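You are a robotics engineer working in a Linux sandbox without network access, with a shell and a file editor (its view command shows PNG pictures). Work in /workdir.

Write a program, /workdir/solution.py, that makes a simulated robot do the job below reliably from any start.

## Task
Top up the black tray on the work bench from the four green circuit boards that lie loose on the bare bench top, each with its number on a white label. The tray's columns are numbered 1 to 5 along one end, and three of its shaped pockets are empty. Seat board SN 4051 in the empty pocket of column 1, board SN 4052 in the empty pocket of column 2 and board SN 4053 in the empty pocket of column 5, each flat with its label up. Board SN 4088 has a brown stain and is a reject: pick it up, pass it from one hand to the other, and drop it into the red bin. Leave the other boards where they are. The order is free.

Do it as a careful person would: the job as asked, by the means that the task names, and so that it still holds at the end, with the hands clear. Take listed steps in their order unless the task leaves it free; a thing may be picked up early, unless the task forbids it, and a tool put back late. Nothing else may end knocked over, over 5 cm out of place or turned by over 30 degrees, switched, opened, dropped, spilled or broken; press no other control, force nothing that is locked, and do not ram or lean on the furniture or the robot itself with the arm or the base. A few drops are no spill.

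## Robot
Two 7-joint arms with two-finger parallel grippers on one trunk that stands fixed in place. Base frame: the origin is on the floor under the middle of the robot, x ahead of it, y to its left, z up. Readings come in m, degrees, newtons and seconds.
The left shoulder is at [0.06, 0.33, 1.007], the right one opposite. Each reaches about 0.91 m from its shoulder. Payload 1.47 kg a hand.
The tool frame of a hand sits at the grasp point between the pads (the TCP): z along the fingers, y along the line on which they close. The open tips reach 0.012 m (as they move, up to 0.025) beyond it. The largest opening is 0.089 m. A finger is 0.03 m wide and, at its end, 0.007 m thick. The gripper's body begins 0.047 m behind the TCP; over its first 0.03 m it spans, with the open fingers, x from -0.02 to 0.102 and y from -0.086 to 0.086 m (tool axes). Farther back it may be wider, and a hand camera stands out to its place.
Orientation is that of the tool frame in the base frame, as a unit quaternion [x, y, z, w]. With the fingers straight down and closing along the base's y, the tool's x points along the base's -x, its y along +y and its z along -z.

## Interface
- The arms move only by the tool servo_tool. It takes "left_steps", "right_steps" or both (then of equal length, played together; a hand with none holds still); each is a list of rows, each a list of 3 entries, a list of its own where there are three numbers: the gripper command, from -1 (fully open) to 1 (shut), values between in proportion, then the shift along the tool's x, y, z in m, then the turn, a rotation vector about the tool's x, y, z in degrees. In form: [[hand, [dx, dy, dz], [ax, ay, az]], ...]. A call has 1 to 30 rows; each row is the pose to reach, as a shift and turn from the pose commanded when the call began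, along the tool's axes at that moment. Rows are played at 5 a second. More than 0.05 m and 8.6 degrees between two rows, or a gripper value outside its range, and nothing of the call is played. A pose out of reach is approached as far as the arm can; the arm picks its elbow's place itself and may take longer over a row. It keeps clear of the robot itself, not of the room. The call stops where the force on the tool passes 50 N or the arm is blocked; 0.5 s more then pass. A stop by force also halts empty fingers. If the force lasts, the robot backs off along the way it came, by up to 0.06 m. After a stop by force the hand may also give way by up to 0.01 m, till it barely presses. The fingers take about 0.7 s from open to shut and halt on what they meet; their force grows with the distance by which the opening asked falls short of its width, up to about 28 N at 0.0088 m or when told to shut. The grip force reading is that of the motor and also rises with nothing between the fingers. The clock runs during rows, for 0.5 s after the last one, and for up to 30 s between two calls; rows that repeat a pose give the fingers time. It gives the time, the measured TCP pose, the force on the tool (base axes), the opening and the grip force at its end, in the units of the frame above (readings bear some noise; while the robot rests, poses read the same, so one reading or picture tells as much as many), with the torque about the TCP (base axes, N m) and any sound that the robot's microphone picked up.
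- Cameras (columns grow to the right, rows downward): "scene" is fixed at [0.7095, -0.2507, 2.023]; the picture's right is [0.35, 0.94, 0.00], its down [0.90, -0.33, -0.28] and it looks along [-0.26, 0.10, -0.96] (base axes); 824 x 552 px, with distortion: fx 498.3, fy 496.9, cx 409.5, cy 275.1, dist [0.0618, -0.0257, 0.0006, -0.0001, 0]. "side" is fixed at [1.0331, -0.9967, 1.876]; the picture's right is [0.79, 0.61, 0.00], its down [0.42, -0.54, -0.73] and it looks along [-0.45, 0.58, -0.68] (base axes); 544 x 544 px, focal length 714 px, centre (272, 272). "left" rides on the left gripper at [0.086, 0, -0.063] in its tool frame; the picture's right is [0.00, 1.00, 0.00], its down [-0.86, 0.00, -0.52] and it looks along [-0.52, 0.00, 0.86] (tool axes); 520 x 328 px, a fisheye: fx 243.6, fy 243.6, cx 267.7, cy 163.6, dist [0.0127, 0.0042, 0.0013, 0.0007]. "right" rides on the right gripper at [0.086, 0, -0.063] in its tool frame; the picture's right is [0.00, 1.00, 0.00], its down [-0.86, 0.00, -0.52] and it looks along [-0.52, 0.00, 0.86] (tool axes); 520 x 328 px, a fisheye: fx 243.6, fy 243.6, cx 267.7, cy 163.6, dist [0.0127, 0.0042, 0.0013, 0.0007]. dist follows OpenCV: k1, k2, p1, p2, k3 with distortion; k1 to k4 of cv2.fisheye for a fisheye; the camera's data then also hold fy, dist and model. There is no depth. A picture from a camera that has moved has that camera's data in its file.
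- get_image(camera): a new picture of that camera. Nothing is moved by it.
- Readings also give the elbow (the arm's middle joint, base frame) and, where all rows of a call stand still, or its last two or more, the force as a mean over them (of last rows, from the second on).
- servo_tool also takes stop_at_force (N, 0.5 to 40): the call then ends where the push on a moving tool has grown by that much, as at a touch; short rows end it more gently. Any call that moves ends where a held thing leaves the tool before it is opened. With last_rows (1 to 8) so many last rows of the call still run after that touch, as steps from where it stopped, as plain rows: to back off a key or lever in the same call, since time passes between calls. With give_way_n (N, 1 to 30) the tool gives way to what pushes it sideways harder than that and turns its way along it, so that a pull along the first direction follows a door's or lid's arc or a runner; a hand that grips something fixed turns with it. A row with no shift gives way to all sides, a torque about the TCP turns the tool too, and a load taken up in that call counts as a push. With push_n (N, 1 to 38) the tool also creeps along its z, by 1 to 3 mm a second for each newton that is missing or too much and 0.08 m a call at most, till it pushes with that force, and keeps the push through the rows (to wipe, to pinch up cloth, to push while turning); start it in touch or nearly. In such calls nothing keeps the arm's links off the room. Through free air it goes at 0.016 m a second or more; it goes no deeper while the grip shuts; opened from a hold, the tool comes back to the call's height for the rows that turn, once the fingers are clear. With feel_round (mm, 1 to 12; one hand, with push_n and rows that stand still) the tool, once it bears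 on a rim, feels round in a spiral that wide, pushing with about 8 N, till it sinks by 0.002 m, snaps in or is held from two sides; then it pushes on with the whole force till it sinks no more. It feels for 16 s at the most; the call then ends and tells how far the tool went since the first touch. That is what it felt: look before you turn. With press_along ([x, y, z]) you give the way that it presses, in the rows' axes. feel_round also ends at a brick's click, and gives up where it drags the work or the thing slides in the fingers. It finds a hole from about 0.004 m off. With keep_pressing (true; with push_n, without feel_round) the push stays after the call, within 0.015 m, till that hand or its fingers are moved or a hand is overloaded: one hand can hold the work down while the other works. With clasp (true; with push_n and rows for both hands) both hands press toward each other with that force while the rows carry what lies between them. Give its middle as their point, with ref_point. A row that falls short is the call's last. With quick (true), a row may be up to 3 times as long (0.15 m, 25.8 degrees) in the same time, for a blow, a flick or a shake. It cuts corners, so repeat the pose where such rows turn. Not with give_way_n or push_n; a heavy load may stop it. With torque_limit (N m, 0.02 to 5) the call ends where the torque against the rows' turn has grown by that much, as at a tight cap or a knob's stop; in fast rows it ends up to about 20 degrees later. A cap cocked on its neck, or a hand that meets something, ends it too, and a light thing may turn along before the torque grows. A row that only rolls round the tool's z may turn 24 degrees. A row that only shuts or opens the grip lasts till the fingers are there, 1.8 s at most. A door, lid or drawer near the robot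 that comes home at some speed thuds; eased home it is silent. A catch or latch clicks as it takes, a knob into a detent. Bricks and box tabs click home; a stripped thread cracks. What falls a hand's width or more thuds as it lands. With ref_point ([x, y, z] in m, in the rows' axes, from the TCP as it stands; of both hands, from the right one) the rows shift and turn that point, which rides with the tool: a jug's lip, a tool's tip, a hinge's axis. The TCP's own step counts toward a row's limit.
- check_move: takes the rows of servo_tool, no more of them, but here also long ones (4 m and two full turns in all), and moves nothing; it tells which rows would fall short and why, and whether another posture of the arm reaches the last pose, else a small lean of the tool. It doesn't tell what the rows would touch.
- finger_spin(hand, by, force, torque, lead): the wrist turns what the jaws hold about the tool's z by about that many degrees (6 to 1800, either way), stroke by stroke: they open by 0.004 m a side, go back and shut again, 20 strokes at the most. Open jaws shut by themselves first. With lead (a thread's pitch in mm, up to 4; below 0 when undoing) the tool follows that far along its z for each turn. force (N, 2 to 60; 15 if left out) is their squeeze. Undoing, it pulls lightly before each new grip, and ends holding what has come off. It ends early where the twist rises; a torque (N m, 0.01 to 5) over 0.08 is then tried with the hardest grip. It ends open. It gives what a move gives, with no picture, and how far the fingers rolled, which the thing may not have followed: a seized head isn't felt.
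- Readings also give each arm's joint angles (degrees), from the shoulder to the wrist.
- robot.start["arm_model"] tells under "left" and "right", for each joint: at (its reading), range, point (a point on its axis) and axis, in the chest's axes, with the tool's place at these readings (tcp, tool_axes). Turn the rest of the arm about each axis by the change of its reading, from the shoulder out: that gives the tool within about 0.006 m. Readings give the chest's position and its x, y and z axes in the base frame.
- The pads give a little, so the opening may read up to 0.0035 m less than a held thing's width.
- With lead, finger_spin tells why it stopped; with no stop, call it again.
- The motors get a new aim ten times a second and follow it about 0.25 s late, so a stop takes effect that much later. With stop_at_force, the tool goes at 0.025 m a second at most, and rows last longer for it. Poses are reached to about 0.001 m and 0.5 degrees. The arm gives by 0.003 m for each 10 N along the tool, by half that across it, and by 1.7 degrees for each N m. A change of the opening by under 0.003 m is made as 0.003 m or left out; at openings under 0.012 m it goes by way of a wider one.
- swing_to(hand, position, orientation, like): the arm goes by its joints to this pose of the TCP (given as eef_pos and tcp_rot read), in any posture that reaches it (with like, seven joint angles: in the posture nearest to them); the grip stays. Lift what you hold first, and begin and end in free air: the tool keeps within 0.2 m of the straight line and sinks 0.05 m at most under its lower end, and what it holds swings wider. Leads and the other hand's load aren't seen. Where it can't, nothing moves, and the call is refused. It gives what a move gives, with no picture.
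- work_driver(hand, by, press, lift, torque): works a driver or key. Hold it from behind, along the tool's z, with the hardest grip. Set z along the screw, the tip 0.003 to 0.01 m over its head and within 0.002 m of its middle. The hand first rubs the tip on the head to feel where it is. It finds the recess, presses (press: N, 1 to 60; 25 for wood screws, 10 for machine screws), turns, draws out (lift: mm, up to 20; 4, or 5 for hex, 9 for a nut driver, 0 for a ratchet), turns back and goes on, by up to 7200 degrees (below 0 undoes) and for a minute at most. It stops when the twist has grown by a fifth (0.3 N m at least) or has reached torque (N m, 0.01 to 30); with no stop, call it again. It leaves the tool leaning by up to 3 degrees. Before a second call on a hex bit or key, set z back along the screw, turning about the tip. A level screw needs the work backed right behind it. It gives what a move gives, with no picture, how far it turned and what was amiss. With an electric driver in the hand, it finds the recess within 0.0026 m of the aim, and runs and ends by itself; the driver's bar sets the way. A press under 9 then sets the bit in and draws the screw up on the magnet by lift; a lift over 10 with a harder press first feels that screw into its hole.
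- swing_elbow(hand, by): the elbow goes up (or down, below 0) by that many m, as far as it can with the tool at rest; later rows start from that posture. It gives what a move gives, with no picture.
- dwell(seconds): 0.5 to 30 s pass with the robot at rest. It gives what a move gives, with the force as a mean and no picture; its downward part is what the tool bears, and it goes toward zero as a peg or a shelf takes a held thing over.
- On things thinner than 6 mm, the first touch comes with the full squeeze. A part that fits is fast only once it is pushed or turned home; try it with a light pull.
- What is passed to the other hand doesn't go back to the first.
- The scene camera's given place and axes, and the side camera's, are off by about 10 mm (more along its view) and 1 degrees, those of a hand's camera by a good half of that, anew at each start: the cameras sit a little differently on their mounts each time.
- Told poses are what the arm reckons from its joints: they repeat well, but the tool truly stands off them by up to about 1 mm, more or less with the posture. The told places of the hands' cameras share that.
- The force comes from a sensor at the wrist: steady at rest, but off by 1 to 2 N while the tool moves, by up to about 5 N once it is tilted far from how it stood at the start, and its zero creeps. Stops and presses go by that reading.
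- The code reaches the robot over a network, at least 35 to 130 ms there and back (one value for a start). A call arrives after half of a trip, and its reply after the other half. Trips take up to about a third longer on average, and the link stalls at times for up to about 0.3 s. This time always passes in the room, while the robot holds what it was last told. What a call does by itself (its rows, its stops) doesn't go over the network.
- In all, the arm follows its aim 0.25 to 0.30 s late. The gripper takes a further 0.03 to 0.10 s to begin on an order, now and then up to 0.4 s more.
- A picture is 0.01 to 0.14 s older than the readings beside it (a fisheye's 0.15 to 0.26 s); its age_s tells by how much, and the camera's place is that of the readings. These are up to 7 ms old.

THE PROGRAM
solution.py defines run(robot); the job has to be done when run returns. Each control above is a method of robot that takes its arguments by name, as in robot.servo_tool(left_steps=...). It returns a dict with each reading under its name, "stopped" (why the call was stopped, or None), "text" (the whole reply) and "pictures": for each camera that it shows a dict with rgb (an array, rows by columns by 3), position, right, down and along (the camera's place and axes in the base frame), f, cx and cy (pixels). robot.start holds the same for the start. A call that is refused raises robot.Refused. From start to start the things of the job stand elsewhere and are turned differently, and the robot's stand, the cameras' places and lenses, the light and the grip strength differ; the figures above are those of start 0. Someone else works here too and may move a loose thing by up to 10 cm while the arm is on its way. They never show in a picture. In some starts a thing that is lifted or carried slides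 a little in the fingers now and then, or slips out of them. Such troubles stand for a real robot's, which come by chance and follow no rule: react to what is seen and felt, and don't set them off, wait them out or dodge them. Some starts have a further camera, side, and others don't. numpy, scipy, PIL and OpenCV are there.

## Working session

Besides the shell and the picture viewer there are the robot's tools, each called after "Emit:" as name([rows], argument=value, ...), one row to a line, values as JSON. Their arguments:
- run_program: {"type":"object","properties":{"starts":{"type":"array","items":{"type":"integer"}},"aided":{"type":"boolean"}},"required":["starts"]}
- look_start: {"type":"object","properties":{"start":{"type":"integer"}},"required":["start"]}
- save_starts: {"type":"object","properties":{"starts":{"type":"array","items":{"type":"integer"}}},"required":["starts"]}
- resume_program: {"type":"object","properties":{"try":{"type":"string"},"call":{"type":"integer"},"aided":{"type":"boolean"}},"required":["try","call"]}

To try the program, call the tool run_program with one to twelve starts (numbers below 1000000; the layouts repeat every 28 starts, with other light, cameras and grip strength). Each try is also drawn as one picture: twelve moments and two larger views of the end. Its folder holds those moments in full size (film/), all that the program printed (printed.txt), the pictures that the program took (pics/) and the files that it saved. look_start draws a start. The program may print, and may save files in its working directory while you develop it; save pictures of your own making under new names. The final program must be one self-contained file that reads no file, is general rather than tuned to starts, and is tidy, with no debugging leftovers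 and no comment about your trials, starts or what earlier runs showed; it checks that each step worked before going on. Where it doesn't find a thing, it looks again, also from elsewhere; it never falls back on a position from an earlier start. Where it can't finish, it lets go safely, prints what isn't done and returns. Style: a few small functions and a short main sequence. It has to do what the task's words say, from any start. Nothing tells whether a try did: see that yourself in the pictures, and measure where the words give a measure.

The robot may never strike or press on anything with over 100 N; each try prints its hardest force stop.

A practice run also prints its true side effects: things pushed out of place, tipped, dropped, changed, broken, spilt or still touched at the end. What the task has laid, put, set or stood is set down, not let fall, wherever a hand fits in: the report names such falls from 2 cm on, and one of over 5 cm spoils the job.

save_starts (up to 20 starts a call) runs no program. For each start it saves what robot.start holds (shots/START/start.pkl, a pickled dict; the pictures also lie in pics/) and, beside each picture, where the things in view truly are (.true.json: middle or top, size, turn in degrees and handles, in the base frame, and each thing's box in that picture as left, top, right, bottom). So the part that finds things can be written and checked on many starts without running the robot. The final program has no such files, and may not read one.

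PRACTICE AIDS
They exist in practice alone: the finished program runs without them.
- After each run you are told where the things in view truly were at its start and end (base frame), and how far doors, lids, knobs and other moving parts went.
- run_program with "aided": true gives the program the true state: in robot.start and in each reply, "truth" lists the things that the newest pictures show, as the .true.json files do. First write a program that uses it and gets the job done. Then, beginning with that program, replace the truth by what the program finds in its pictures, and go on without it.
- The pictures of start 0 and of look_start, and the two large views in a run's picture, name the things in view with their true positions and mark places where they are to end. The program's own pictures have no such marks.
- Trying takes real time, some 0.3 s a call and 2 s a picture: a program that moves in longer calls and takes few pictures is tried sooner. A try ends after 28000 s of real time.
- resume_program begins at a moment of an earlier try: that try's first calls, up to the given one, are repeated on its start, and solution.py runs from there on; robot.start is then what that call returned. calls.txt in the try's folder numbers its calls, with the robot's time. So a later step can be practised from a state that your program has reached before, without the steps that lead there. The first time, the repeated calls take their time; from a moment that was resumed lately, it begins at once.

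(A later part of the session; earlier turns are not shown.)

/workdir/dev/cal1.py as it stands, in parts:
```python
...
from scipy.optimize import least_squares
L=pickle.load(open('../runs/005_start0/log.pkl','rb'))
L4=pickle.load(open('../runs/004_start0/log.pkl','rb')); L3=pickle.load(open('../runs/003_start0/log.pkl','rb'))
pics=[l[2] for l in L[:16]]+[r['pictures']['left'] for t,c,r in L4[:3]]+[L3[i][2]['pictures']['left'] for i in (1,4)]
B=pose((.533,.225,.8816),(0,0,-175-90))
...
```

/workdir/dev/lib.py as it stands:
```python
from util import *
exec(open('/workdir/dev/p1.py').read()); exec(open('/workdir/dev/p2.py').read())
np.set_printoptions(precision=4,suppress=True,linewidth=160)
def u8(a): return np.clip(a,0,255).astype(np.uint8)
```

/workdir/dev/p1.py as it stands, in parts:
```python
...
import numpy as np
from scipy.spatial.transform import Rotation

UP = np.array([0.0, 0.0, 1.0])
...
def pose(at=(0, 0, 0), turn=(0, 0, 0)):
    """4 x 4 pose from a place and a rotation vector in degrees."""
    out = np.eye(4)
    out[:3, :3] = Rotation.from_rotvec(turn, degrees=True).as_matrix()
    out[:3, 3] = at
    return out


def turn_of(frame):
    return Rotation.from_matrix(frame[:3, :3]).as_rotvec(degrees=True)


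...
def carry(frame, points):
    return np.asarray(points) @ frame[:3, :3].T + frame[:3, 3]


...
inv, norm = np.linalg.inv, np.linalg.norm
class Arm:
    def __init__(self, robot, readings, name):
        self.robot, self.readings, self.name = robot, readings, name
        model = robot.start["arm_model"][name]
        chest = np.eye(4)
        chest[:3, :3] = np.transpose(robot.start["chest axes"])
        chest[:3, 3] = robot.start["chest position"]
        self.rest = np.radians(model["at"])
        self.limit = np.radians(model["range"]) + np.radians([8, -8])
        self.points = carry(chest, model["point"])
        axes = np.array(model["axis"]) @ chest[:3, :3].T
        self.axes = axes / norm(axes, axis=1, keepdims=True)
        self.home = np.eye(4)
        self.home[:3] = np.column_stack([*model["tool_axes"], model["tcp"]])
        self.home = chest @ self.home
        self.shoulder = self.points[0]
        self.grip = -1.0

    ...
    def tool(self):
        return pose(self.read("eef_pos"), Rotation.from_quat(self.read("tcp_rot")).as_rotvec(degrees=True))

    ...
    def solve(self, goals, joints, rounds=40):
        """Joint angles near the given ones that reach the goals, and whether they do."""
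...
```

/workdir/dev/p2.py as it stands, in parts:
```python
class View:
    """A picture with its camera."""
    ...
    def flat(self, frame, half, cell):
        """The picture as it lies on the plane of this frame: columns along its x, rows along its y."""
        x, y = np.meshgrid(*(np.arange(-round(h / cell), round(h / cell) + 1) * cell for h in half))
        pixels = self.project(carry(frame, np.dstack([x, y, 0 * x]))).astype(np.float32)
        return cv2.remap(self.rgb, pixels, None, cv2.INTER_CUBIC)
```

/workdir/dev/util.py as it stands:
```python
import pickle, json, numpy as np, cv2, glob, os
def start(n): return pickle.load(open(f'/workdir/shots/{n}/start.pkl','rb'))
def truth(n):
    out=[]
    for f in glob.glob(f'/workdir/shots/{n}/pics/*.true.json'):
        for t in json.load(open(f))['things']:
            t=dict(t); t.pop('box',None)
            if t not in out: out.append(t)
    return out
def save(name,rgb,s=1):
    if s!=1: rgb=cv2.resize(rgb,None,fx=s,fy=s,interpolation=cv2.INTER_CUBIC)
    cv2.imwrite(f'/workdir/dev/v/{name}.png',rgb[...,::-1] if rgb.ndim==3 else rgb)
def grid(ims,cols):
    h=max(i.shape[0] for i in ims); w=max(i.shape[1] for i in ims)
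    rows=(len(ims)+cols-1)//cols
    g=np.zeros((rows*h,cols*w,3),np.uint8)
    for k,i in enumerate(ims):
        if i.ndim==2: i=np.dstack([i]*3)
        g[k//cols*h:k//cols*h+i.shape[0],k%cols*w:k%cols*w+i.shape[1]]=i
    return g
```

View /workdir/dev/v/a.png

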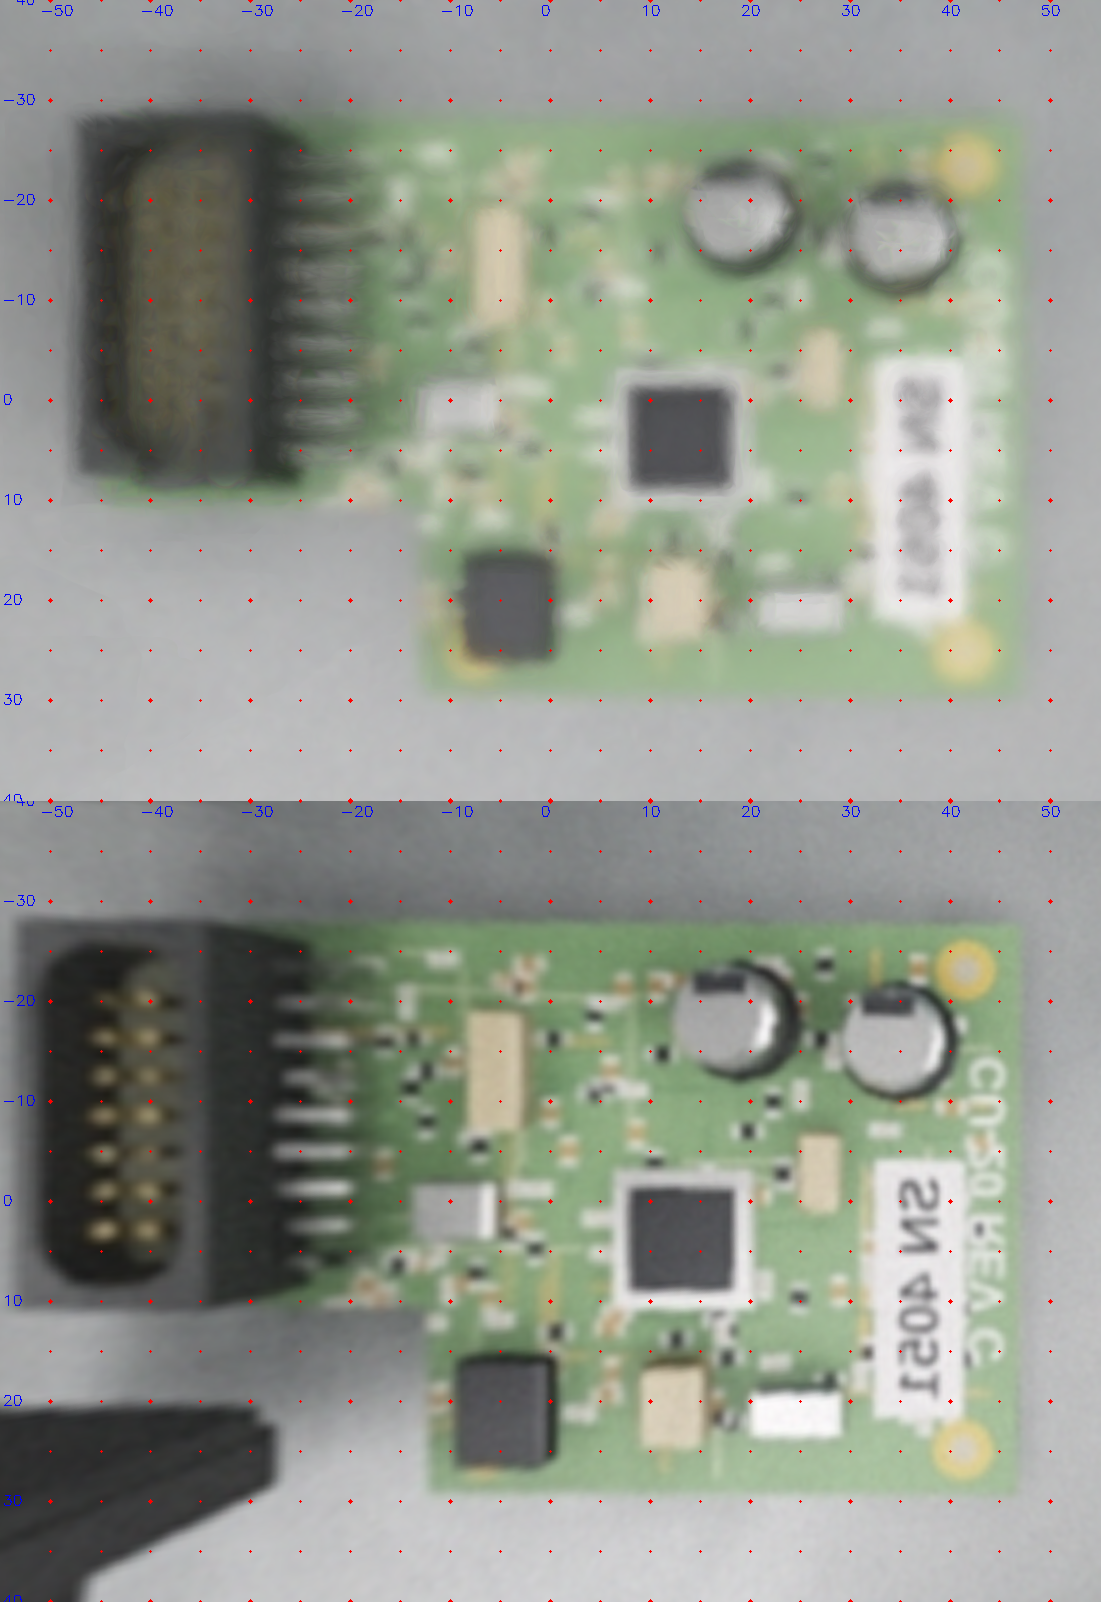

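```bash
cd /workdir/dev; cat > cal2.py <<'E'
from lib import *
L=pickle.load(open('../runs/005_start0/log.pkl','rb'))
c=np.load('c0.npy')
def ticks(im,cell,rx,ry):
    im=u8(im).copy(); h,w=im.shape[:2]
    for k in range(-rx,rx+1,5):
        for a in range(-ry,ry+1,5): cv2.circle(im,(w//2+int(k*.001/cell),h//2+int(a*.001/cell)),1 if (k%10 or a%10) else 2,(255,0,0),-1)
        if k%10==0: cv2.putText(im,str(k),(w//2+int(k*.001/cell)-10,15),0,.5,(255,255,0)); cv2.putText(im,str(k),(2,h//2+int(k*.001/cell)+4),0,.5,(255,255,0))
    return im
F=[]
for p in ((.611,-.0808),(.611,-.0073)):
  B=pose((*p,.925),(0,0,180))
  F+=[View(L[i][2],c).flat(B,(.065,.045),.000125) for i in (16,17,18,19,20,22)]
a=ticks(np.median(F[:6],0)*2,.000125,60,40)
T=pose((.667,-.154,.925),(0,0,180))
G=View(L[21][2],c).flat(T,(.32,.24),.0005)
G=u8(G*1.5); 
for k in range(-300,301,20):
    for j in range(-220,221,20): cv2.circle(G,(640+2*k,480+2*j),1 if (k%100 or j%100) else 3,(255,0,0),-1)
save('a',grid([a,G[:,240:]],1))
E
python3 cal2.py
```

```text
(no output)
```

View /workdir/dev/v/a.png

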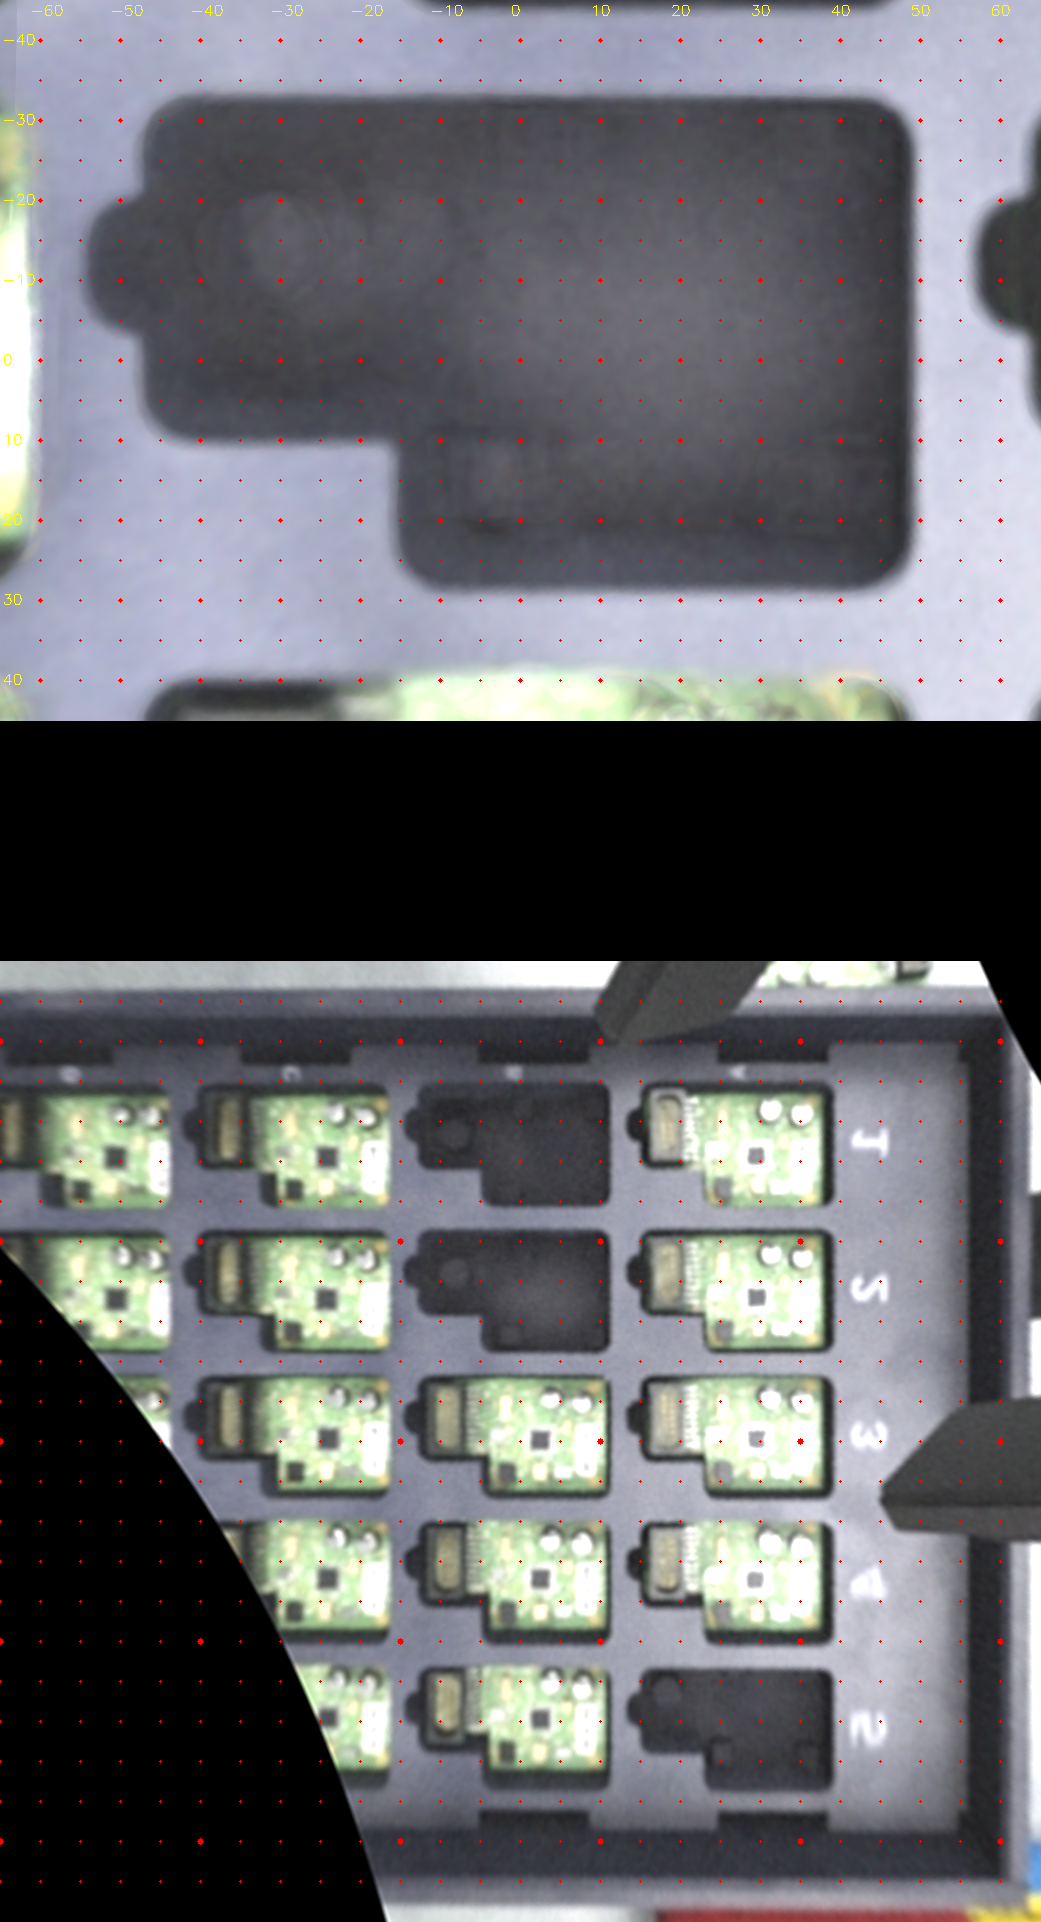

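```bash
cd /workdir/dev; cat > cal3.py <<'E'
from lib import *
L=pickle.load(open('../runs/005_start0/log.pkl','rb'))
c=np.load('c0.npy')
out=[]
for i in (30,32,33):
    t,_,p,rd,_=L[i]; tool=pose(rd['left_eef_pos'],Rotation.from_quat(rd['left_tcp_rot']).as_rotvec(degrees=True))
    v=View(p,c); print(inv(tool)@v.told, rd['left_opening'])
    F=np.eye(4); F[:3,:3]=np.array([[0,1,0],[0,0,-1],[-1,0,0]]).T; F[:3,3]=(0.015,0,-0.01)
    im=u8(255*(np.maximum(v.flat(tool@F,(.09,.045),.000125),0)/255)**.6).copy()
    for y in range(-90,91,5):
        for z in range(-55,36,5): cv2.circle(im,(720+y*8,360-(z+10)*8),1 if (y%10 or z%10) else 2,(255,0,0),-1)
    for y in range(-90,91,10): cv2.putText(im,str(y),(720+y*8-10,15),0,.5,(0,0,255))
    for z in range(-50,36,10): cv2.putText(im,str(z),(2,360-(z+10)*8),0,.5,(0,0,255))
    out.append(im)
save('a',grid(out[:2],1))
E
python3 cal3.py
```

```text
[[-0.0012 -0.8561 -0.5167  0.0865]
 [ 1.     -0.0007 -0.0011 -0.0008]
 [ 0.0007 -0.5168  0.8561 -0.0634]
 [ 0.      0.      0.      1.    ]] 0.0888
[[-0.0011 -0.8561 -0.5167  0.0865]
 [ 1.     -0.0007 -0.0011 -0.0008]
 [ 0.0006 -0.5168  0.8561 -0.0634]
 [ 0.      0.      0.      1.    ]] 0.052
[[-0.0012 -0.8561 -0.5167  0.0865]
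 [ 1.     -0.0007 -0.0011 -0.0008]
 [ 0.0006 -0.5168  0.8561 -0.0634]
 [ 0.      0.      0.      1.    ]] 0.0347
```

View /workdir/dev/v/a.png

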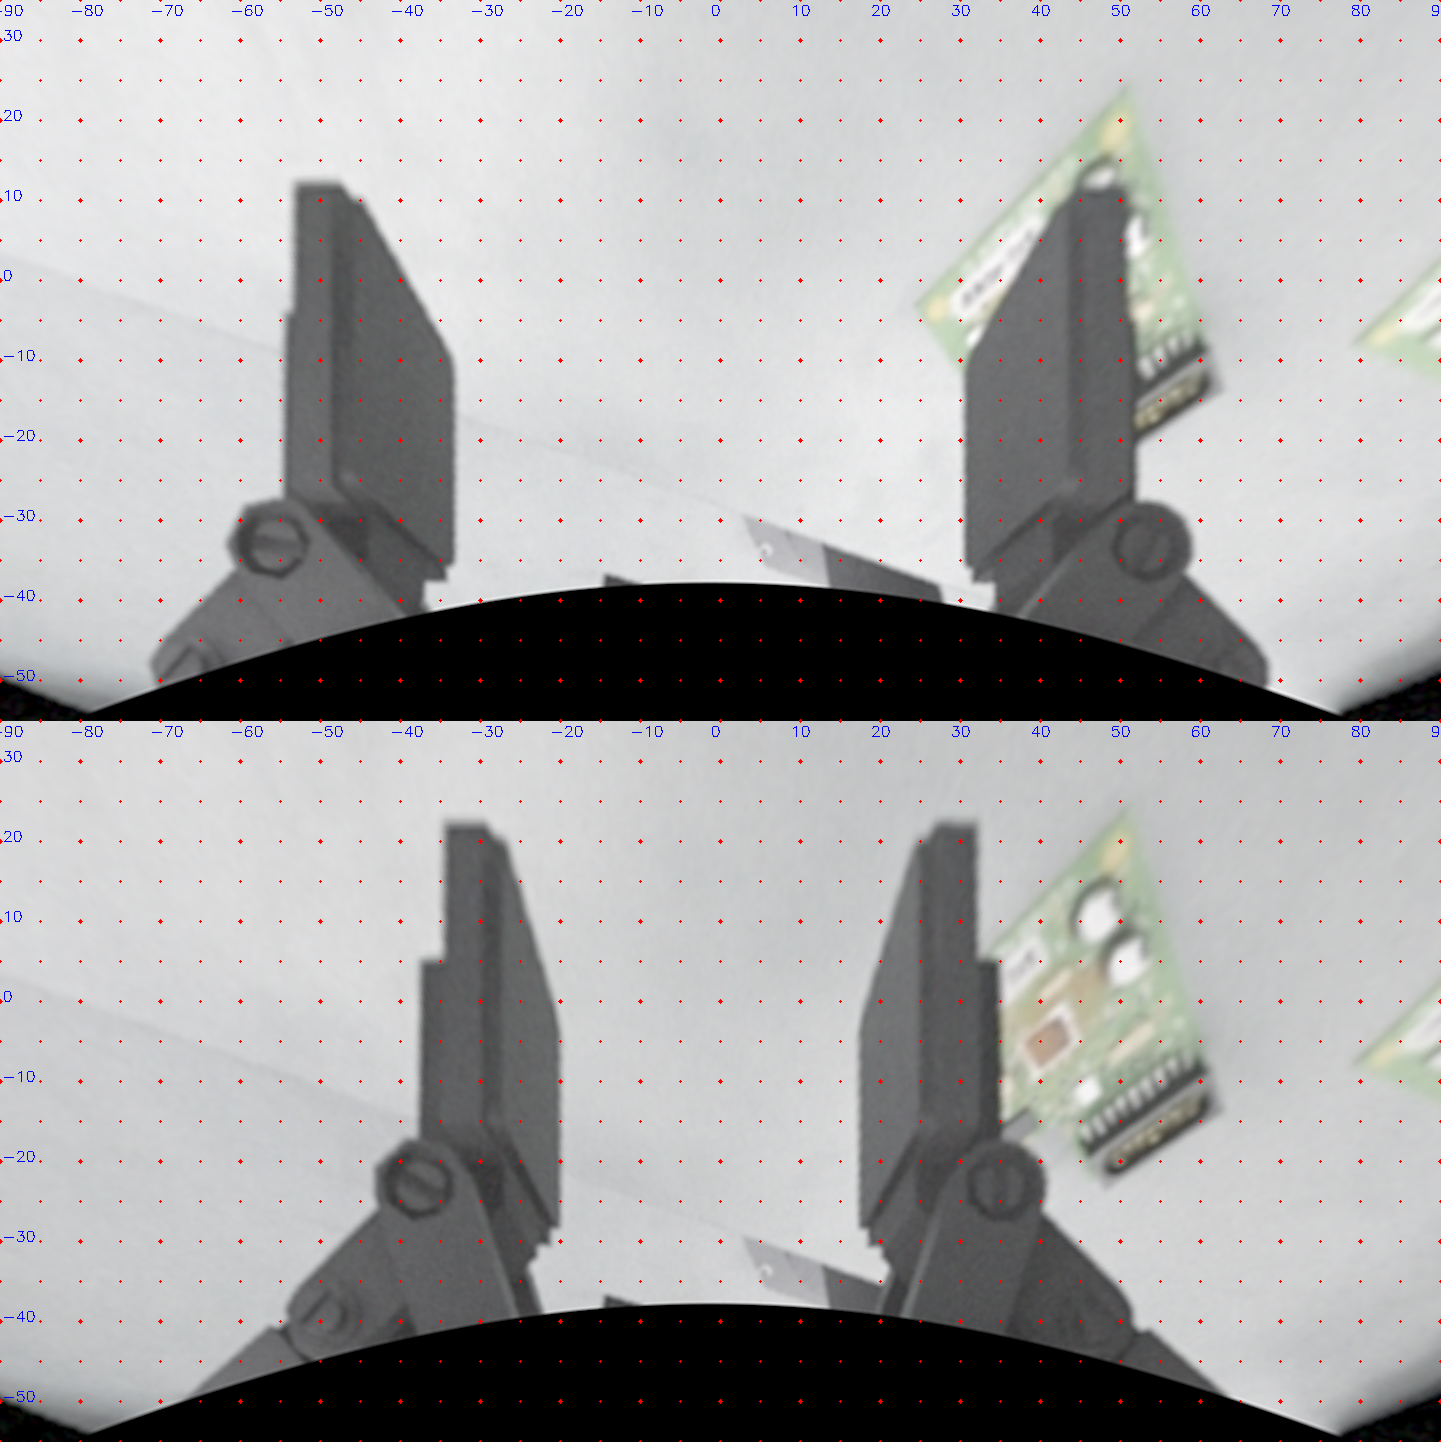

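```bash
cd /workdir/dev; cat > p2.py <<'E'

# ---------------------------------------------------------------- shapes

LIGHT, GREEN = np.array([0.3, 0.4, 0.3]), np.array([-1.0, 2.0, -1.0])
PCB, BOARD_HEIGHT = 0.0016, 0.0136
CONNECTOR = np.array([-0.035, -0.01, BOARD_HEIGHT])
OUTLINE = [(46, -29), (46, 29), (-13, 29), (-13, 10), (-46, 10), (-46, -29)]
POCKET = [(48.3, -31), (48.3, 31), (-16, 31), (-16, 12), (-48.3, 12), (-48.3, -31)]
PLATE, SEAT, WALL = 0.014, 0.031, 0.075
CELLS = {(row, column): pose((0.168 - 0.112 * row, 0.0735 * (column - 3), 0))
         for row in range(4) for column in range(1, 6)}


def rectangle(x0, x1, y0, y1):
    return [(x1, y0), (x1, y1), (x0, y1), (x0, y0)]


def disc(x, y, radius):
    return [(x + radius * np.cos(a), y + radius * np.sin(a)) for a in np.arange(8) * np.pi / 4]


# What is on a board: outline (mm), height (mm), brightness.
PARTS = {"label": (rectangle(31.8, 40.8, -5, 21), 1.7, 1.0),
         "pins": (rectangle(5.6, 19, -3.6, 9.8), 1.8, 0.95),
         "chip": (rectangle(7.1, 17.5, -2.1, 8.3), 2.6, 0.3),
         "coil": (rectangle(-9.5, -0.5, 14.8, 25.3), 5.0, 0.3),
         "resistor": (rectangle(-8.6, -3.2, -19.7, -7.7), 3.0, 0.85),
         "diode": (rectangle(8.4, 14.8, 15.5, 23.7), 3.5, 0.85),
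         "fuse": (rectangle(24.3, 28.3, -7.7, 0.3), 3.0, 0.85),
         "crystal": (rectangle(20, 28.3, 18.3, 22.5), 4.0, 0.95),
         "pad": (disc(41, -24, 3.1), 1.6, 0.85),
         "other pad": (disc(41, 24, 3.1), 1.6, 0.85),
         "can": (disc(18.6, -18.9, 5.5), 9.0, 0.8),
         "other can": (disc(34.3, -16.7, 5.5), 9.0, 0.8),
         "connector": (rectangle(-44.5, -25.5, -27.5, 7.5), 13.6, 0.25)}


def edges(corners, height, colour, spacing, margin=0.0):
    """Rows of point, direction, outward normal and colour change along a flat polygon (mm)."""
    rows = []
    corners = np.array([(x, y, height) for x, y in corners]) / 1000
    for one, other in zip(corners, np.roll(corners, -1, 0)):
        length = norm(other - one) * 1000
        along = (other - one) / norm(other - one)
        count = max(1, round((length - 2 * margin) / spacing))
        for far in margin + (np.arange(count) + 0.5) / count * (length - 2 * margin):
            rows.append([one + along * far / 1000, along, np.cross(along, UP), colour])
    return np.array(rows)


def board_edges():
    rim = edges(OUTLINE, 1.6, -GREEN, 3.5, 1)
    rows = [rim[rim[:, 0, 0] > -0.02]]
    for name, colour in (("label", GREEN), ("pins", GREEN), ("chip", LIGHT), ("coil", LIGHT), ("resistor", GREEN),
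                         ("diode", GREEN), ("fuse", GREEN), ("pad", np.array([-1.5, 0.5, 1])), ("other pad", np.array([-1.5, 0.5, 1]))):
        rows.append(edges(*PARTS[name][:2], colour, 3, 0.5))
    return np.vstack(rows)


def tray_edges():
    rim = edges(POCKET, 1000 * PLATE, 2 * LIGHT, 9, 5)
    rim = rim[rim[:, 0, 0] > -0.048]
    return np.vstack([rim + [cell[:3, 3], [0] * 3, [0] * 3, [0] * 3] for cell in CELLS.values()])


def tip_reach(opening):
    """How far the finger tips stand beyond the TCP."""
    return np.sqrt(0.055 ** 2 - (opening / 2 - 0.009) ** 2) - 0.03


def finger_edges(opening):
    half, tip = opening / 2, tip_reach(opening)
    rows = []
    for side in (-1, 1):
        x, y, z = np.eye(3) * [1, side, 1]
        for k in np.linspace(0, 1, 6):
            rows += [[0.016 * x + (half + 0.0072) * y + (tip - 0.002 - 0.012 * k) * z, z, y, LIGHT],
                     [0.016 * x + (half + 0.0035 + 0.0025 * k) * y + tip * z, y, z, LIGHT],
                     [-0.015 * x + half * y + (tip - 0.008 - 0.026 * k) * z, z, -y, LIGHT],
                     [(0.01 - 0.02 * k) * x + half * y + (tip - 0.001) * z, x, -y, LIGHT]]
    return np.array(rows)


def hand_blocks(opening):
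    """The hand as convex blocks, each given by its corners in the tool frame."""
    half, tip = opening / 2, tip_reach(opening)
    sections = [[(half, tip), (half + 0.007, tip), (half + 0.015, tip - 0.042), (half, tip - 0.042)],
                [(half, tip - 0.042), (half + 0.015, tip - 0.042), (half + 0.04, tip - 0.066), (0.012, -0.077)]]
    blocks = [[(x, side * y, z) for x in (-width, width) for y, z in section]
              for width, section in zip((0.016, 0.02), sections) for side in (-1, 1)]
    blocks.append(list(itertools.product((-0.045, 0.045), (-0.05, 0.05), (-0.077, -0.25))))
    blocks.append(list(itertools.product((0.06, 0.102), (-0.025, 0.025), (-0.047, -0.09))))
    return np.array(blocks)


BOARD_EDGES, TRAY_EDGES = board_edges(), tray_edges()


# ---------------------------------------------------------------- seeing

class View:
    """A picture, its colour cast taken out, with its camera."""

    def __init__(self, picture, mount=np.eye(4)):
        self.lens = picture
        self.camera = np.eye(4)
        self.camera[:3] = np.column_stack([picture[key] for key in ("right", "down", "along", "position")])
        self.camera = self.camera @ mount
        rgb = picture["rgb"].astype(np.float32)
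        light = rgb.mean(2)
        bright = (light > np.percentile(light, 50)) & (rgb.max(2) < 250)
        cast = np.median(rgb[bright] / light[bright, None], 0)
        self.rgb = rgb / (cast * np.percentile(light, 90)).astype(np.float32)
        self.clear = np.ones(light.shape, np.uint8)
        if picture.get("model") == "fisheye":
            rows, columns = np.indices(light.shape)
            self.clear[np.hypot(columns - picture["cx"], rows - picture["cy"]) > 1.02 * picture["f"]] = 0

    def project(self, points):
        x, y, z = np.moveaxis(carry(inv(self.camera), points), -1, 0)
        lens = self.lens
        k = lens.get("dist", np.zeros(5))
        if lens.get("model") == "fisheye":
            off = np.hypot(x, y) + 1e-9
            angle = np.arctan2(off, z)
            scale = angle * np.polyval([*k[::-1], 1], angle ** 2) / off
            u, v = x * scale, y * scale
        else:
            x, y = x / z, y / z
            square = x * x + y * y
            scale = np.polyval([k[4], k[1], k[0], 1], np.minimum(square, 1.5))
            u = x * scale + 2 * k[2] * x * y + k[3] * (square + 2 * x * x)
            v = y * scale + 2 * k[3] * x * y + k[2] * (square + 2 * y * y)
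        return np.stack([lens["cx"] + lens["f"] * u, lens["cy"] + lens.get("fy", lens["f"]) * v], -1)

    def hide(self, frame, blocks):
        """Marks what these blocks cover as unseen."""
        for block in blocks:
            hull = cv2.convexHull(self.project(carry(frame, block)).round().astype(np.int32))
            cv2.fillConvexPoly(self.clear, hull, 0)
            cv2.polylines(self.clear, [hull], True, 0, 5)

    def sample(self, pixels):
        """Colours at a grid of pixels, and whether they are seen."""
        pixels = pixels.astype(np.float32)
        return cv2.remap(self.rgb, pixels, None, cv2.INTER_CUBIC), cv2.remap(self.clear, pixels, None, cv2.INTER_NEAREST) > 0

    def flat(self, frame, half, cell):
        """The picture as it lies on the frame's plane: columns along its x, rows along its y."""
        x, y = np.meshgrid(*(np.arange(-round(h / cell), round(h / cell) + 1) * cell for h in half))
        return self.sample(self.project(carry(frame, np.dstack([x, y, 0 * x]))))

    def edge_offsets(self, model, frame, reach):
        """For each edge point: its pixel normal, how far along it the edge is seen, its strength, whether in view."""
        at, ahead, outside = (self.project(carry(frame, model[:, 0] + 0.001 * way)) for way in (0, model[:, 1], model[:, 2]))
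        along = (ahead - at) / norm(ahead - at, axis=1, keepdims=True)
        normal = along[:, ::-1] * [1, -1]
        size = ((outside - at) * normal).sum(1)
        normal *= np.sign(size)[:, None]
        steps = np.arange(-reach - 2, reach + 2.1, 0.5)
        line = at[:, None] + steps[:, None] * normal[:, None]
        colours = sum(self.sample(line + side * along[:, None])[0] for side in (-1, 0, 1)) / 3
        rise = np.gradient(gaussian_filter1d((colours @ model[:, 3, :, None])[..., 0], 1.5, mode="nearest"), axis=1)
        best = 3 + (rise * np.exp(-0.25 * (steps / reach) ** 2))[:, 3:-3].argmax(1)
        before, peak, after = (rise[np.arange(len(at)), best + k] for k in (-1, 0, 1))
        offset = steps[best] + np.clip(0.25 * (after - before) / np.maximum(2 * peak - before - after, 1e-6), -0.5, 0.5)
        return normal, offset, peak, self.sample(at[None])[1][0] & (np.abs(size) > 0.2)

    def fit(self, model, guess, slack, reaches=(6, 4, 2.5, 2)):
        """The pose near the guess at which the model's edges lie on the picture's, and the share that do.

        slack: how far the guess may be off along (mm) and about (degrees) its axes."""
        def placed(change):
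            return guess @ pose(change[:3] / 1000, change[3:])

        change = np.zeros(6)
        prior = np.diag(1 / np.square(slack))
        for reach in reaches:
            normal, offset, strength, seen = self.edge_offsets(model, placed(change), reach)
            if seen.sum() < 20:
                return guess, 0.0
            across = [(self.project(carry(placed(change + d), model[:, 0])) * normal).sum(1) for d in np.vstack([np.zeros(6), 0.1 * np.eye(6)])]
            slope = (np.array(across[1:]) - across[0]).T / 0.1
            trust = seen * np.clip(strength / 0.012 - 0.25, 0, 1)
            step = np.zeros(6)
            for width in np.geomspace(reach, reach / 4, 8):
                weight = trust / (1 + ((offset - slope @ step) / width) ** 2) ** 2
                step = np.linalg.solve((slope.T * weight) @ slope + prior, (slope.T * weight) @ offset - prior @ change)
            change = change + step
        return placed(change), (trust * (np.abs(offset - slope @ step) < 0.9)).sum() / seen.sum()
E
sed -i 's/^from scipy.spatial.transform import Rotation/from scipy.ndimage import gaussian_filter1d\nfrom scipy.spatial.transform import Rotation/' p1.py
cat >> lib.py <<'E'
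def toolof(rd,h): return pose(rd[h+'_eef_pos'],Rotation.from_quat(rd[h+'_tcp_rot']).as_rotvec(degrees=True))
def six(T): return np.r_[T[:3,3]*1000,turn_of(T)].round(2)
def draw(v,model,frame,s=2,reach=2):
    im=cv2.resize(u8(v.rgb*200*(0.6+0.4*v.clear[...,None])),None,fx=s,fy=s,interpolation=cv2.INTER_CUBIC)
    n,o,st,seen=v.edge_offsets(model,frame,reach); px=v.project(carry(frame,model[:,0]))
    for p,a,b,c in zip(px,o,st,seen):
        if c: cv2.circle(im,tuple(int(round(x)) for x in (p+.5)*s-.5),1,(0,0,255) if abs(a)<.9 and b>.01 else (255,0,0),-1)
    return im
E
cat > t_fit.py <<'E'
from lib import *
import time
L=pickle.load(open('../runs/005_start0/log.pkl','rb')); L3=pickle.load(open('../runs/003_start0/log.pkl','rb'));L4=pickle.load(open('../runs/004_start0/log.pkl','rb'))
c=np.load('c0.npy'); print(six(c))
B=pose((.533,.225,.88),(0,0,95))
ims=[]
for i,(t,_,p,rd,_) in enumerate(L[:16]):
    v=View(p,c); v.hide(toolof(rd,'left'),hand_blocks(rd['left_opening'])[:4])
    T,q=v.fit(BOARD_EDGES,B,[5,5,5,3,3,5]); print('board',six(inv(B)@T),round(q,2))
    if i==0: ims.append(draw(v,BOARD_EDGES,T))
Y=pose((.666,-.152,.911),(0,0,180))
for i,(t,_,p,rd,_) in enumerate(L[16:24]):
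    v=View(p,c); v.hide(toolof(rd,'left'),hand_blocks(rd['left_opening'])[:4])
    t0=time.time(); T,q=v.fit(TRAY_EDGES,Y,[5,5,5,3,3,5]); print('tray',six(inv(Y@CELLS[1,2])@T@CELLS[1,2]),round(q,2),time.time()-t0)
    if i in (0,): ims.append(draw(v,TRAY_EDGES,T))
for i in (7,8,9,10,11):
    v=View(L3[i][2]['pictures']['left'],c)
    T,q=v.fit(TRAY_EDGES,Y,[5,5,5,3,3,5]); print('tray3',six(inv(Y@CELLS[1,2])@T@CELLS[1,2]),round(q,2))
for i,(t,_,p,rd,_) in enumerate(L[30:35]):
    v=View(p,c); tool=toolof(rd,'left'); M=finger_edges(rd['left_opening'])
    T,q=v.fit(M,tool,[5,5,5,.01,.01,.01]); print('finger',six(inv(tool)@T),round(q,2),v.edge_offsets(M,T,2)[1].reshape(2,6,4).mean(1).round(2).ravel())
    if i==2: ims.append(draw(v,M,T))
v=View(L4[2][2]['pictures']['left'],c); T,q=v.fit(BOARD_EDGES,B,[5,5,5,3,3,5]); print('board',six(inv(B)@T),round(q,2)); ims.append(draw(v,BOARD_EDGES,T))
save('a',grid(ims,2))
E
python3 t_fit.py
```

```text
[-0.73  0.21 -0.96 -0.28  0.28 -0.19]
board [1.66 0.08 0.14 1.32 0.25 0.2 ] 0.82
board [ 0.94 -0.02  0.36  0.17 -0.69 -0.  ] 0.78
board [ 1.77  0.56  0.62  0.83 -0.1   0.25] 0.79
board [ 1.35  0.45  0.33 -0.08  0.29  0.2 ] 0.81
board [ 1.7   0.81  0.54  0.63 -0.26  0.25] 0.8
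board [ 1.03  0.47 -0.2   0.08  1.35  0.44] 0.78
board [ 1.08  0.96  0.7   0.87 -0.34  0.3 ] 0.82
board [ 1.23  0.81  2.31  0.71 -0.09  0.2 ] 0.81
board [ 1.45  1.31  0.23  0.98 -0.31 -0.17] 0.82
board [ 1.45  1.12  0.39 -0.38 -0.96  0.58] 0.82
board [ 0.56  0.75 -0.19  1.58 -0.29  0.16] 0.84
board [ 0.25  0.86  0.55 -0.01 -1.4   0.77] 0.79
board [ 0.27  0.46 -0.48  1.67 -0.4   0.19] 0.79
board [ 0.82  0.37 -1.05 -0.19 -2.4   0.65] 0.76
board [ 0.64  0.2  -0.51  1.39  0.12  0.33] 0.83
board [ 0.41  0.13  0.25 -0.54 -1.37 -0.15] 0.76
tray [ 0.02  0.55 -1.07 -0.23 -0.26 -0.04] 0.79 0.01810622215270996
tray [-0.38  0.88 -0.74 -0.45 -0.35 -0.09] 0.71 0.019351720809936523
tray [-0.31  0.13 -0.18 -0.    0.11  0.06] 0.71 0.018811702728271484
tray [ 0.16  0.9  -1.12 -0.7  -0.02 -0.05] 0.7 0.01837778091430664
tray [-0.45 -0.1  -1.14 -0.59  0.26  0.08] 0.72 0.018023252487182617
tray [-0.17  0.2  -1.14 -0.22 -0.32 -0.03] 0.74 0.01810932159423828
tray [ 0.77  0.18 -1.06  0.1  -0.15  0.18] 0.81 0.018265485763549805
tray [ 0.42  1.38 -1.77 -0.19 -0.18 -0.1 ] 0.7 0.018428564071655273
tray3 [ 1.81 -1.43 -0.76 -0.49  0.47 -0.09] 0.6
tray3 [ 1.68 -1.41 -0.6  -0.47  0.46 -0.12] 0.61
tray3 [ 1.   -1.09 -1.   -0.61  0.29 -0.05] 0.57
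tray3 [ 1.04 -0.5  -1.3  -0.19  0.39 -0.06] 0.62
tray3 [-0.03 -1.4  -0.6  -0.61  0.33 -0.11] 0.63
finger [-0.16 -1.16 -0.61 -0.    0.    0.  ] 0.54 [ 0.08 -0.03 -1.6   0.94  0.05 -0.77 -1.21  0.97]
finger [-0.36 -1.12 -0.43 -0.    0.    0.  ] 0.73 [ 0.16 -0.   -1.59  0.43  0.02 -0.56 -1.04  0.84]
finger [-0.65 -1.22 -0.28  0.    0.    0.  ] 0.75 [ 0.08 -0.05 -1.21  0.25  0.11 -0.08 -1.09  0.38]
finger [-0.33 -1.21 -0.79  0.   -0.   -0.  ] 0.79 [-0.09 -0.05 -1.25 -0.15  0.01  0.07 -0.99  0.03]
finger [-1.47 -1.17  0.83  0.   -0.   -0.  ] 0.92 [-0.14 -0.03 -0.98 -0.46 -0.16  0.07 -0.53 -0.22]
board [ 0.72  0.73 -1.67  0.72  0.02  0.26] 0.69
```

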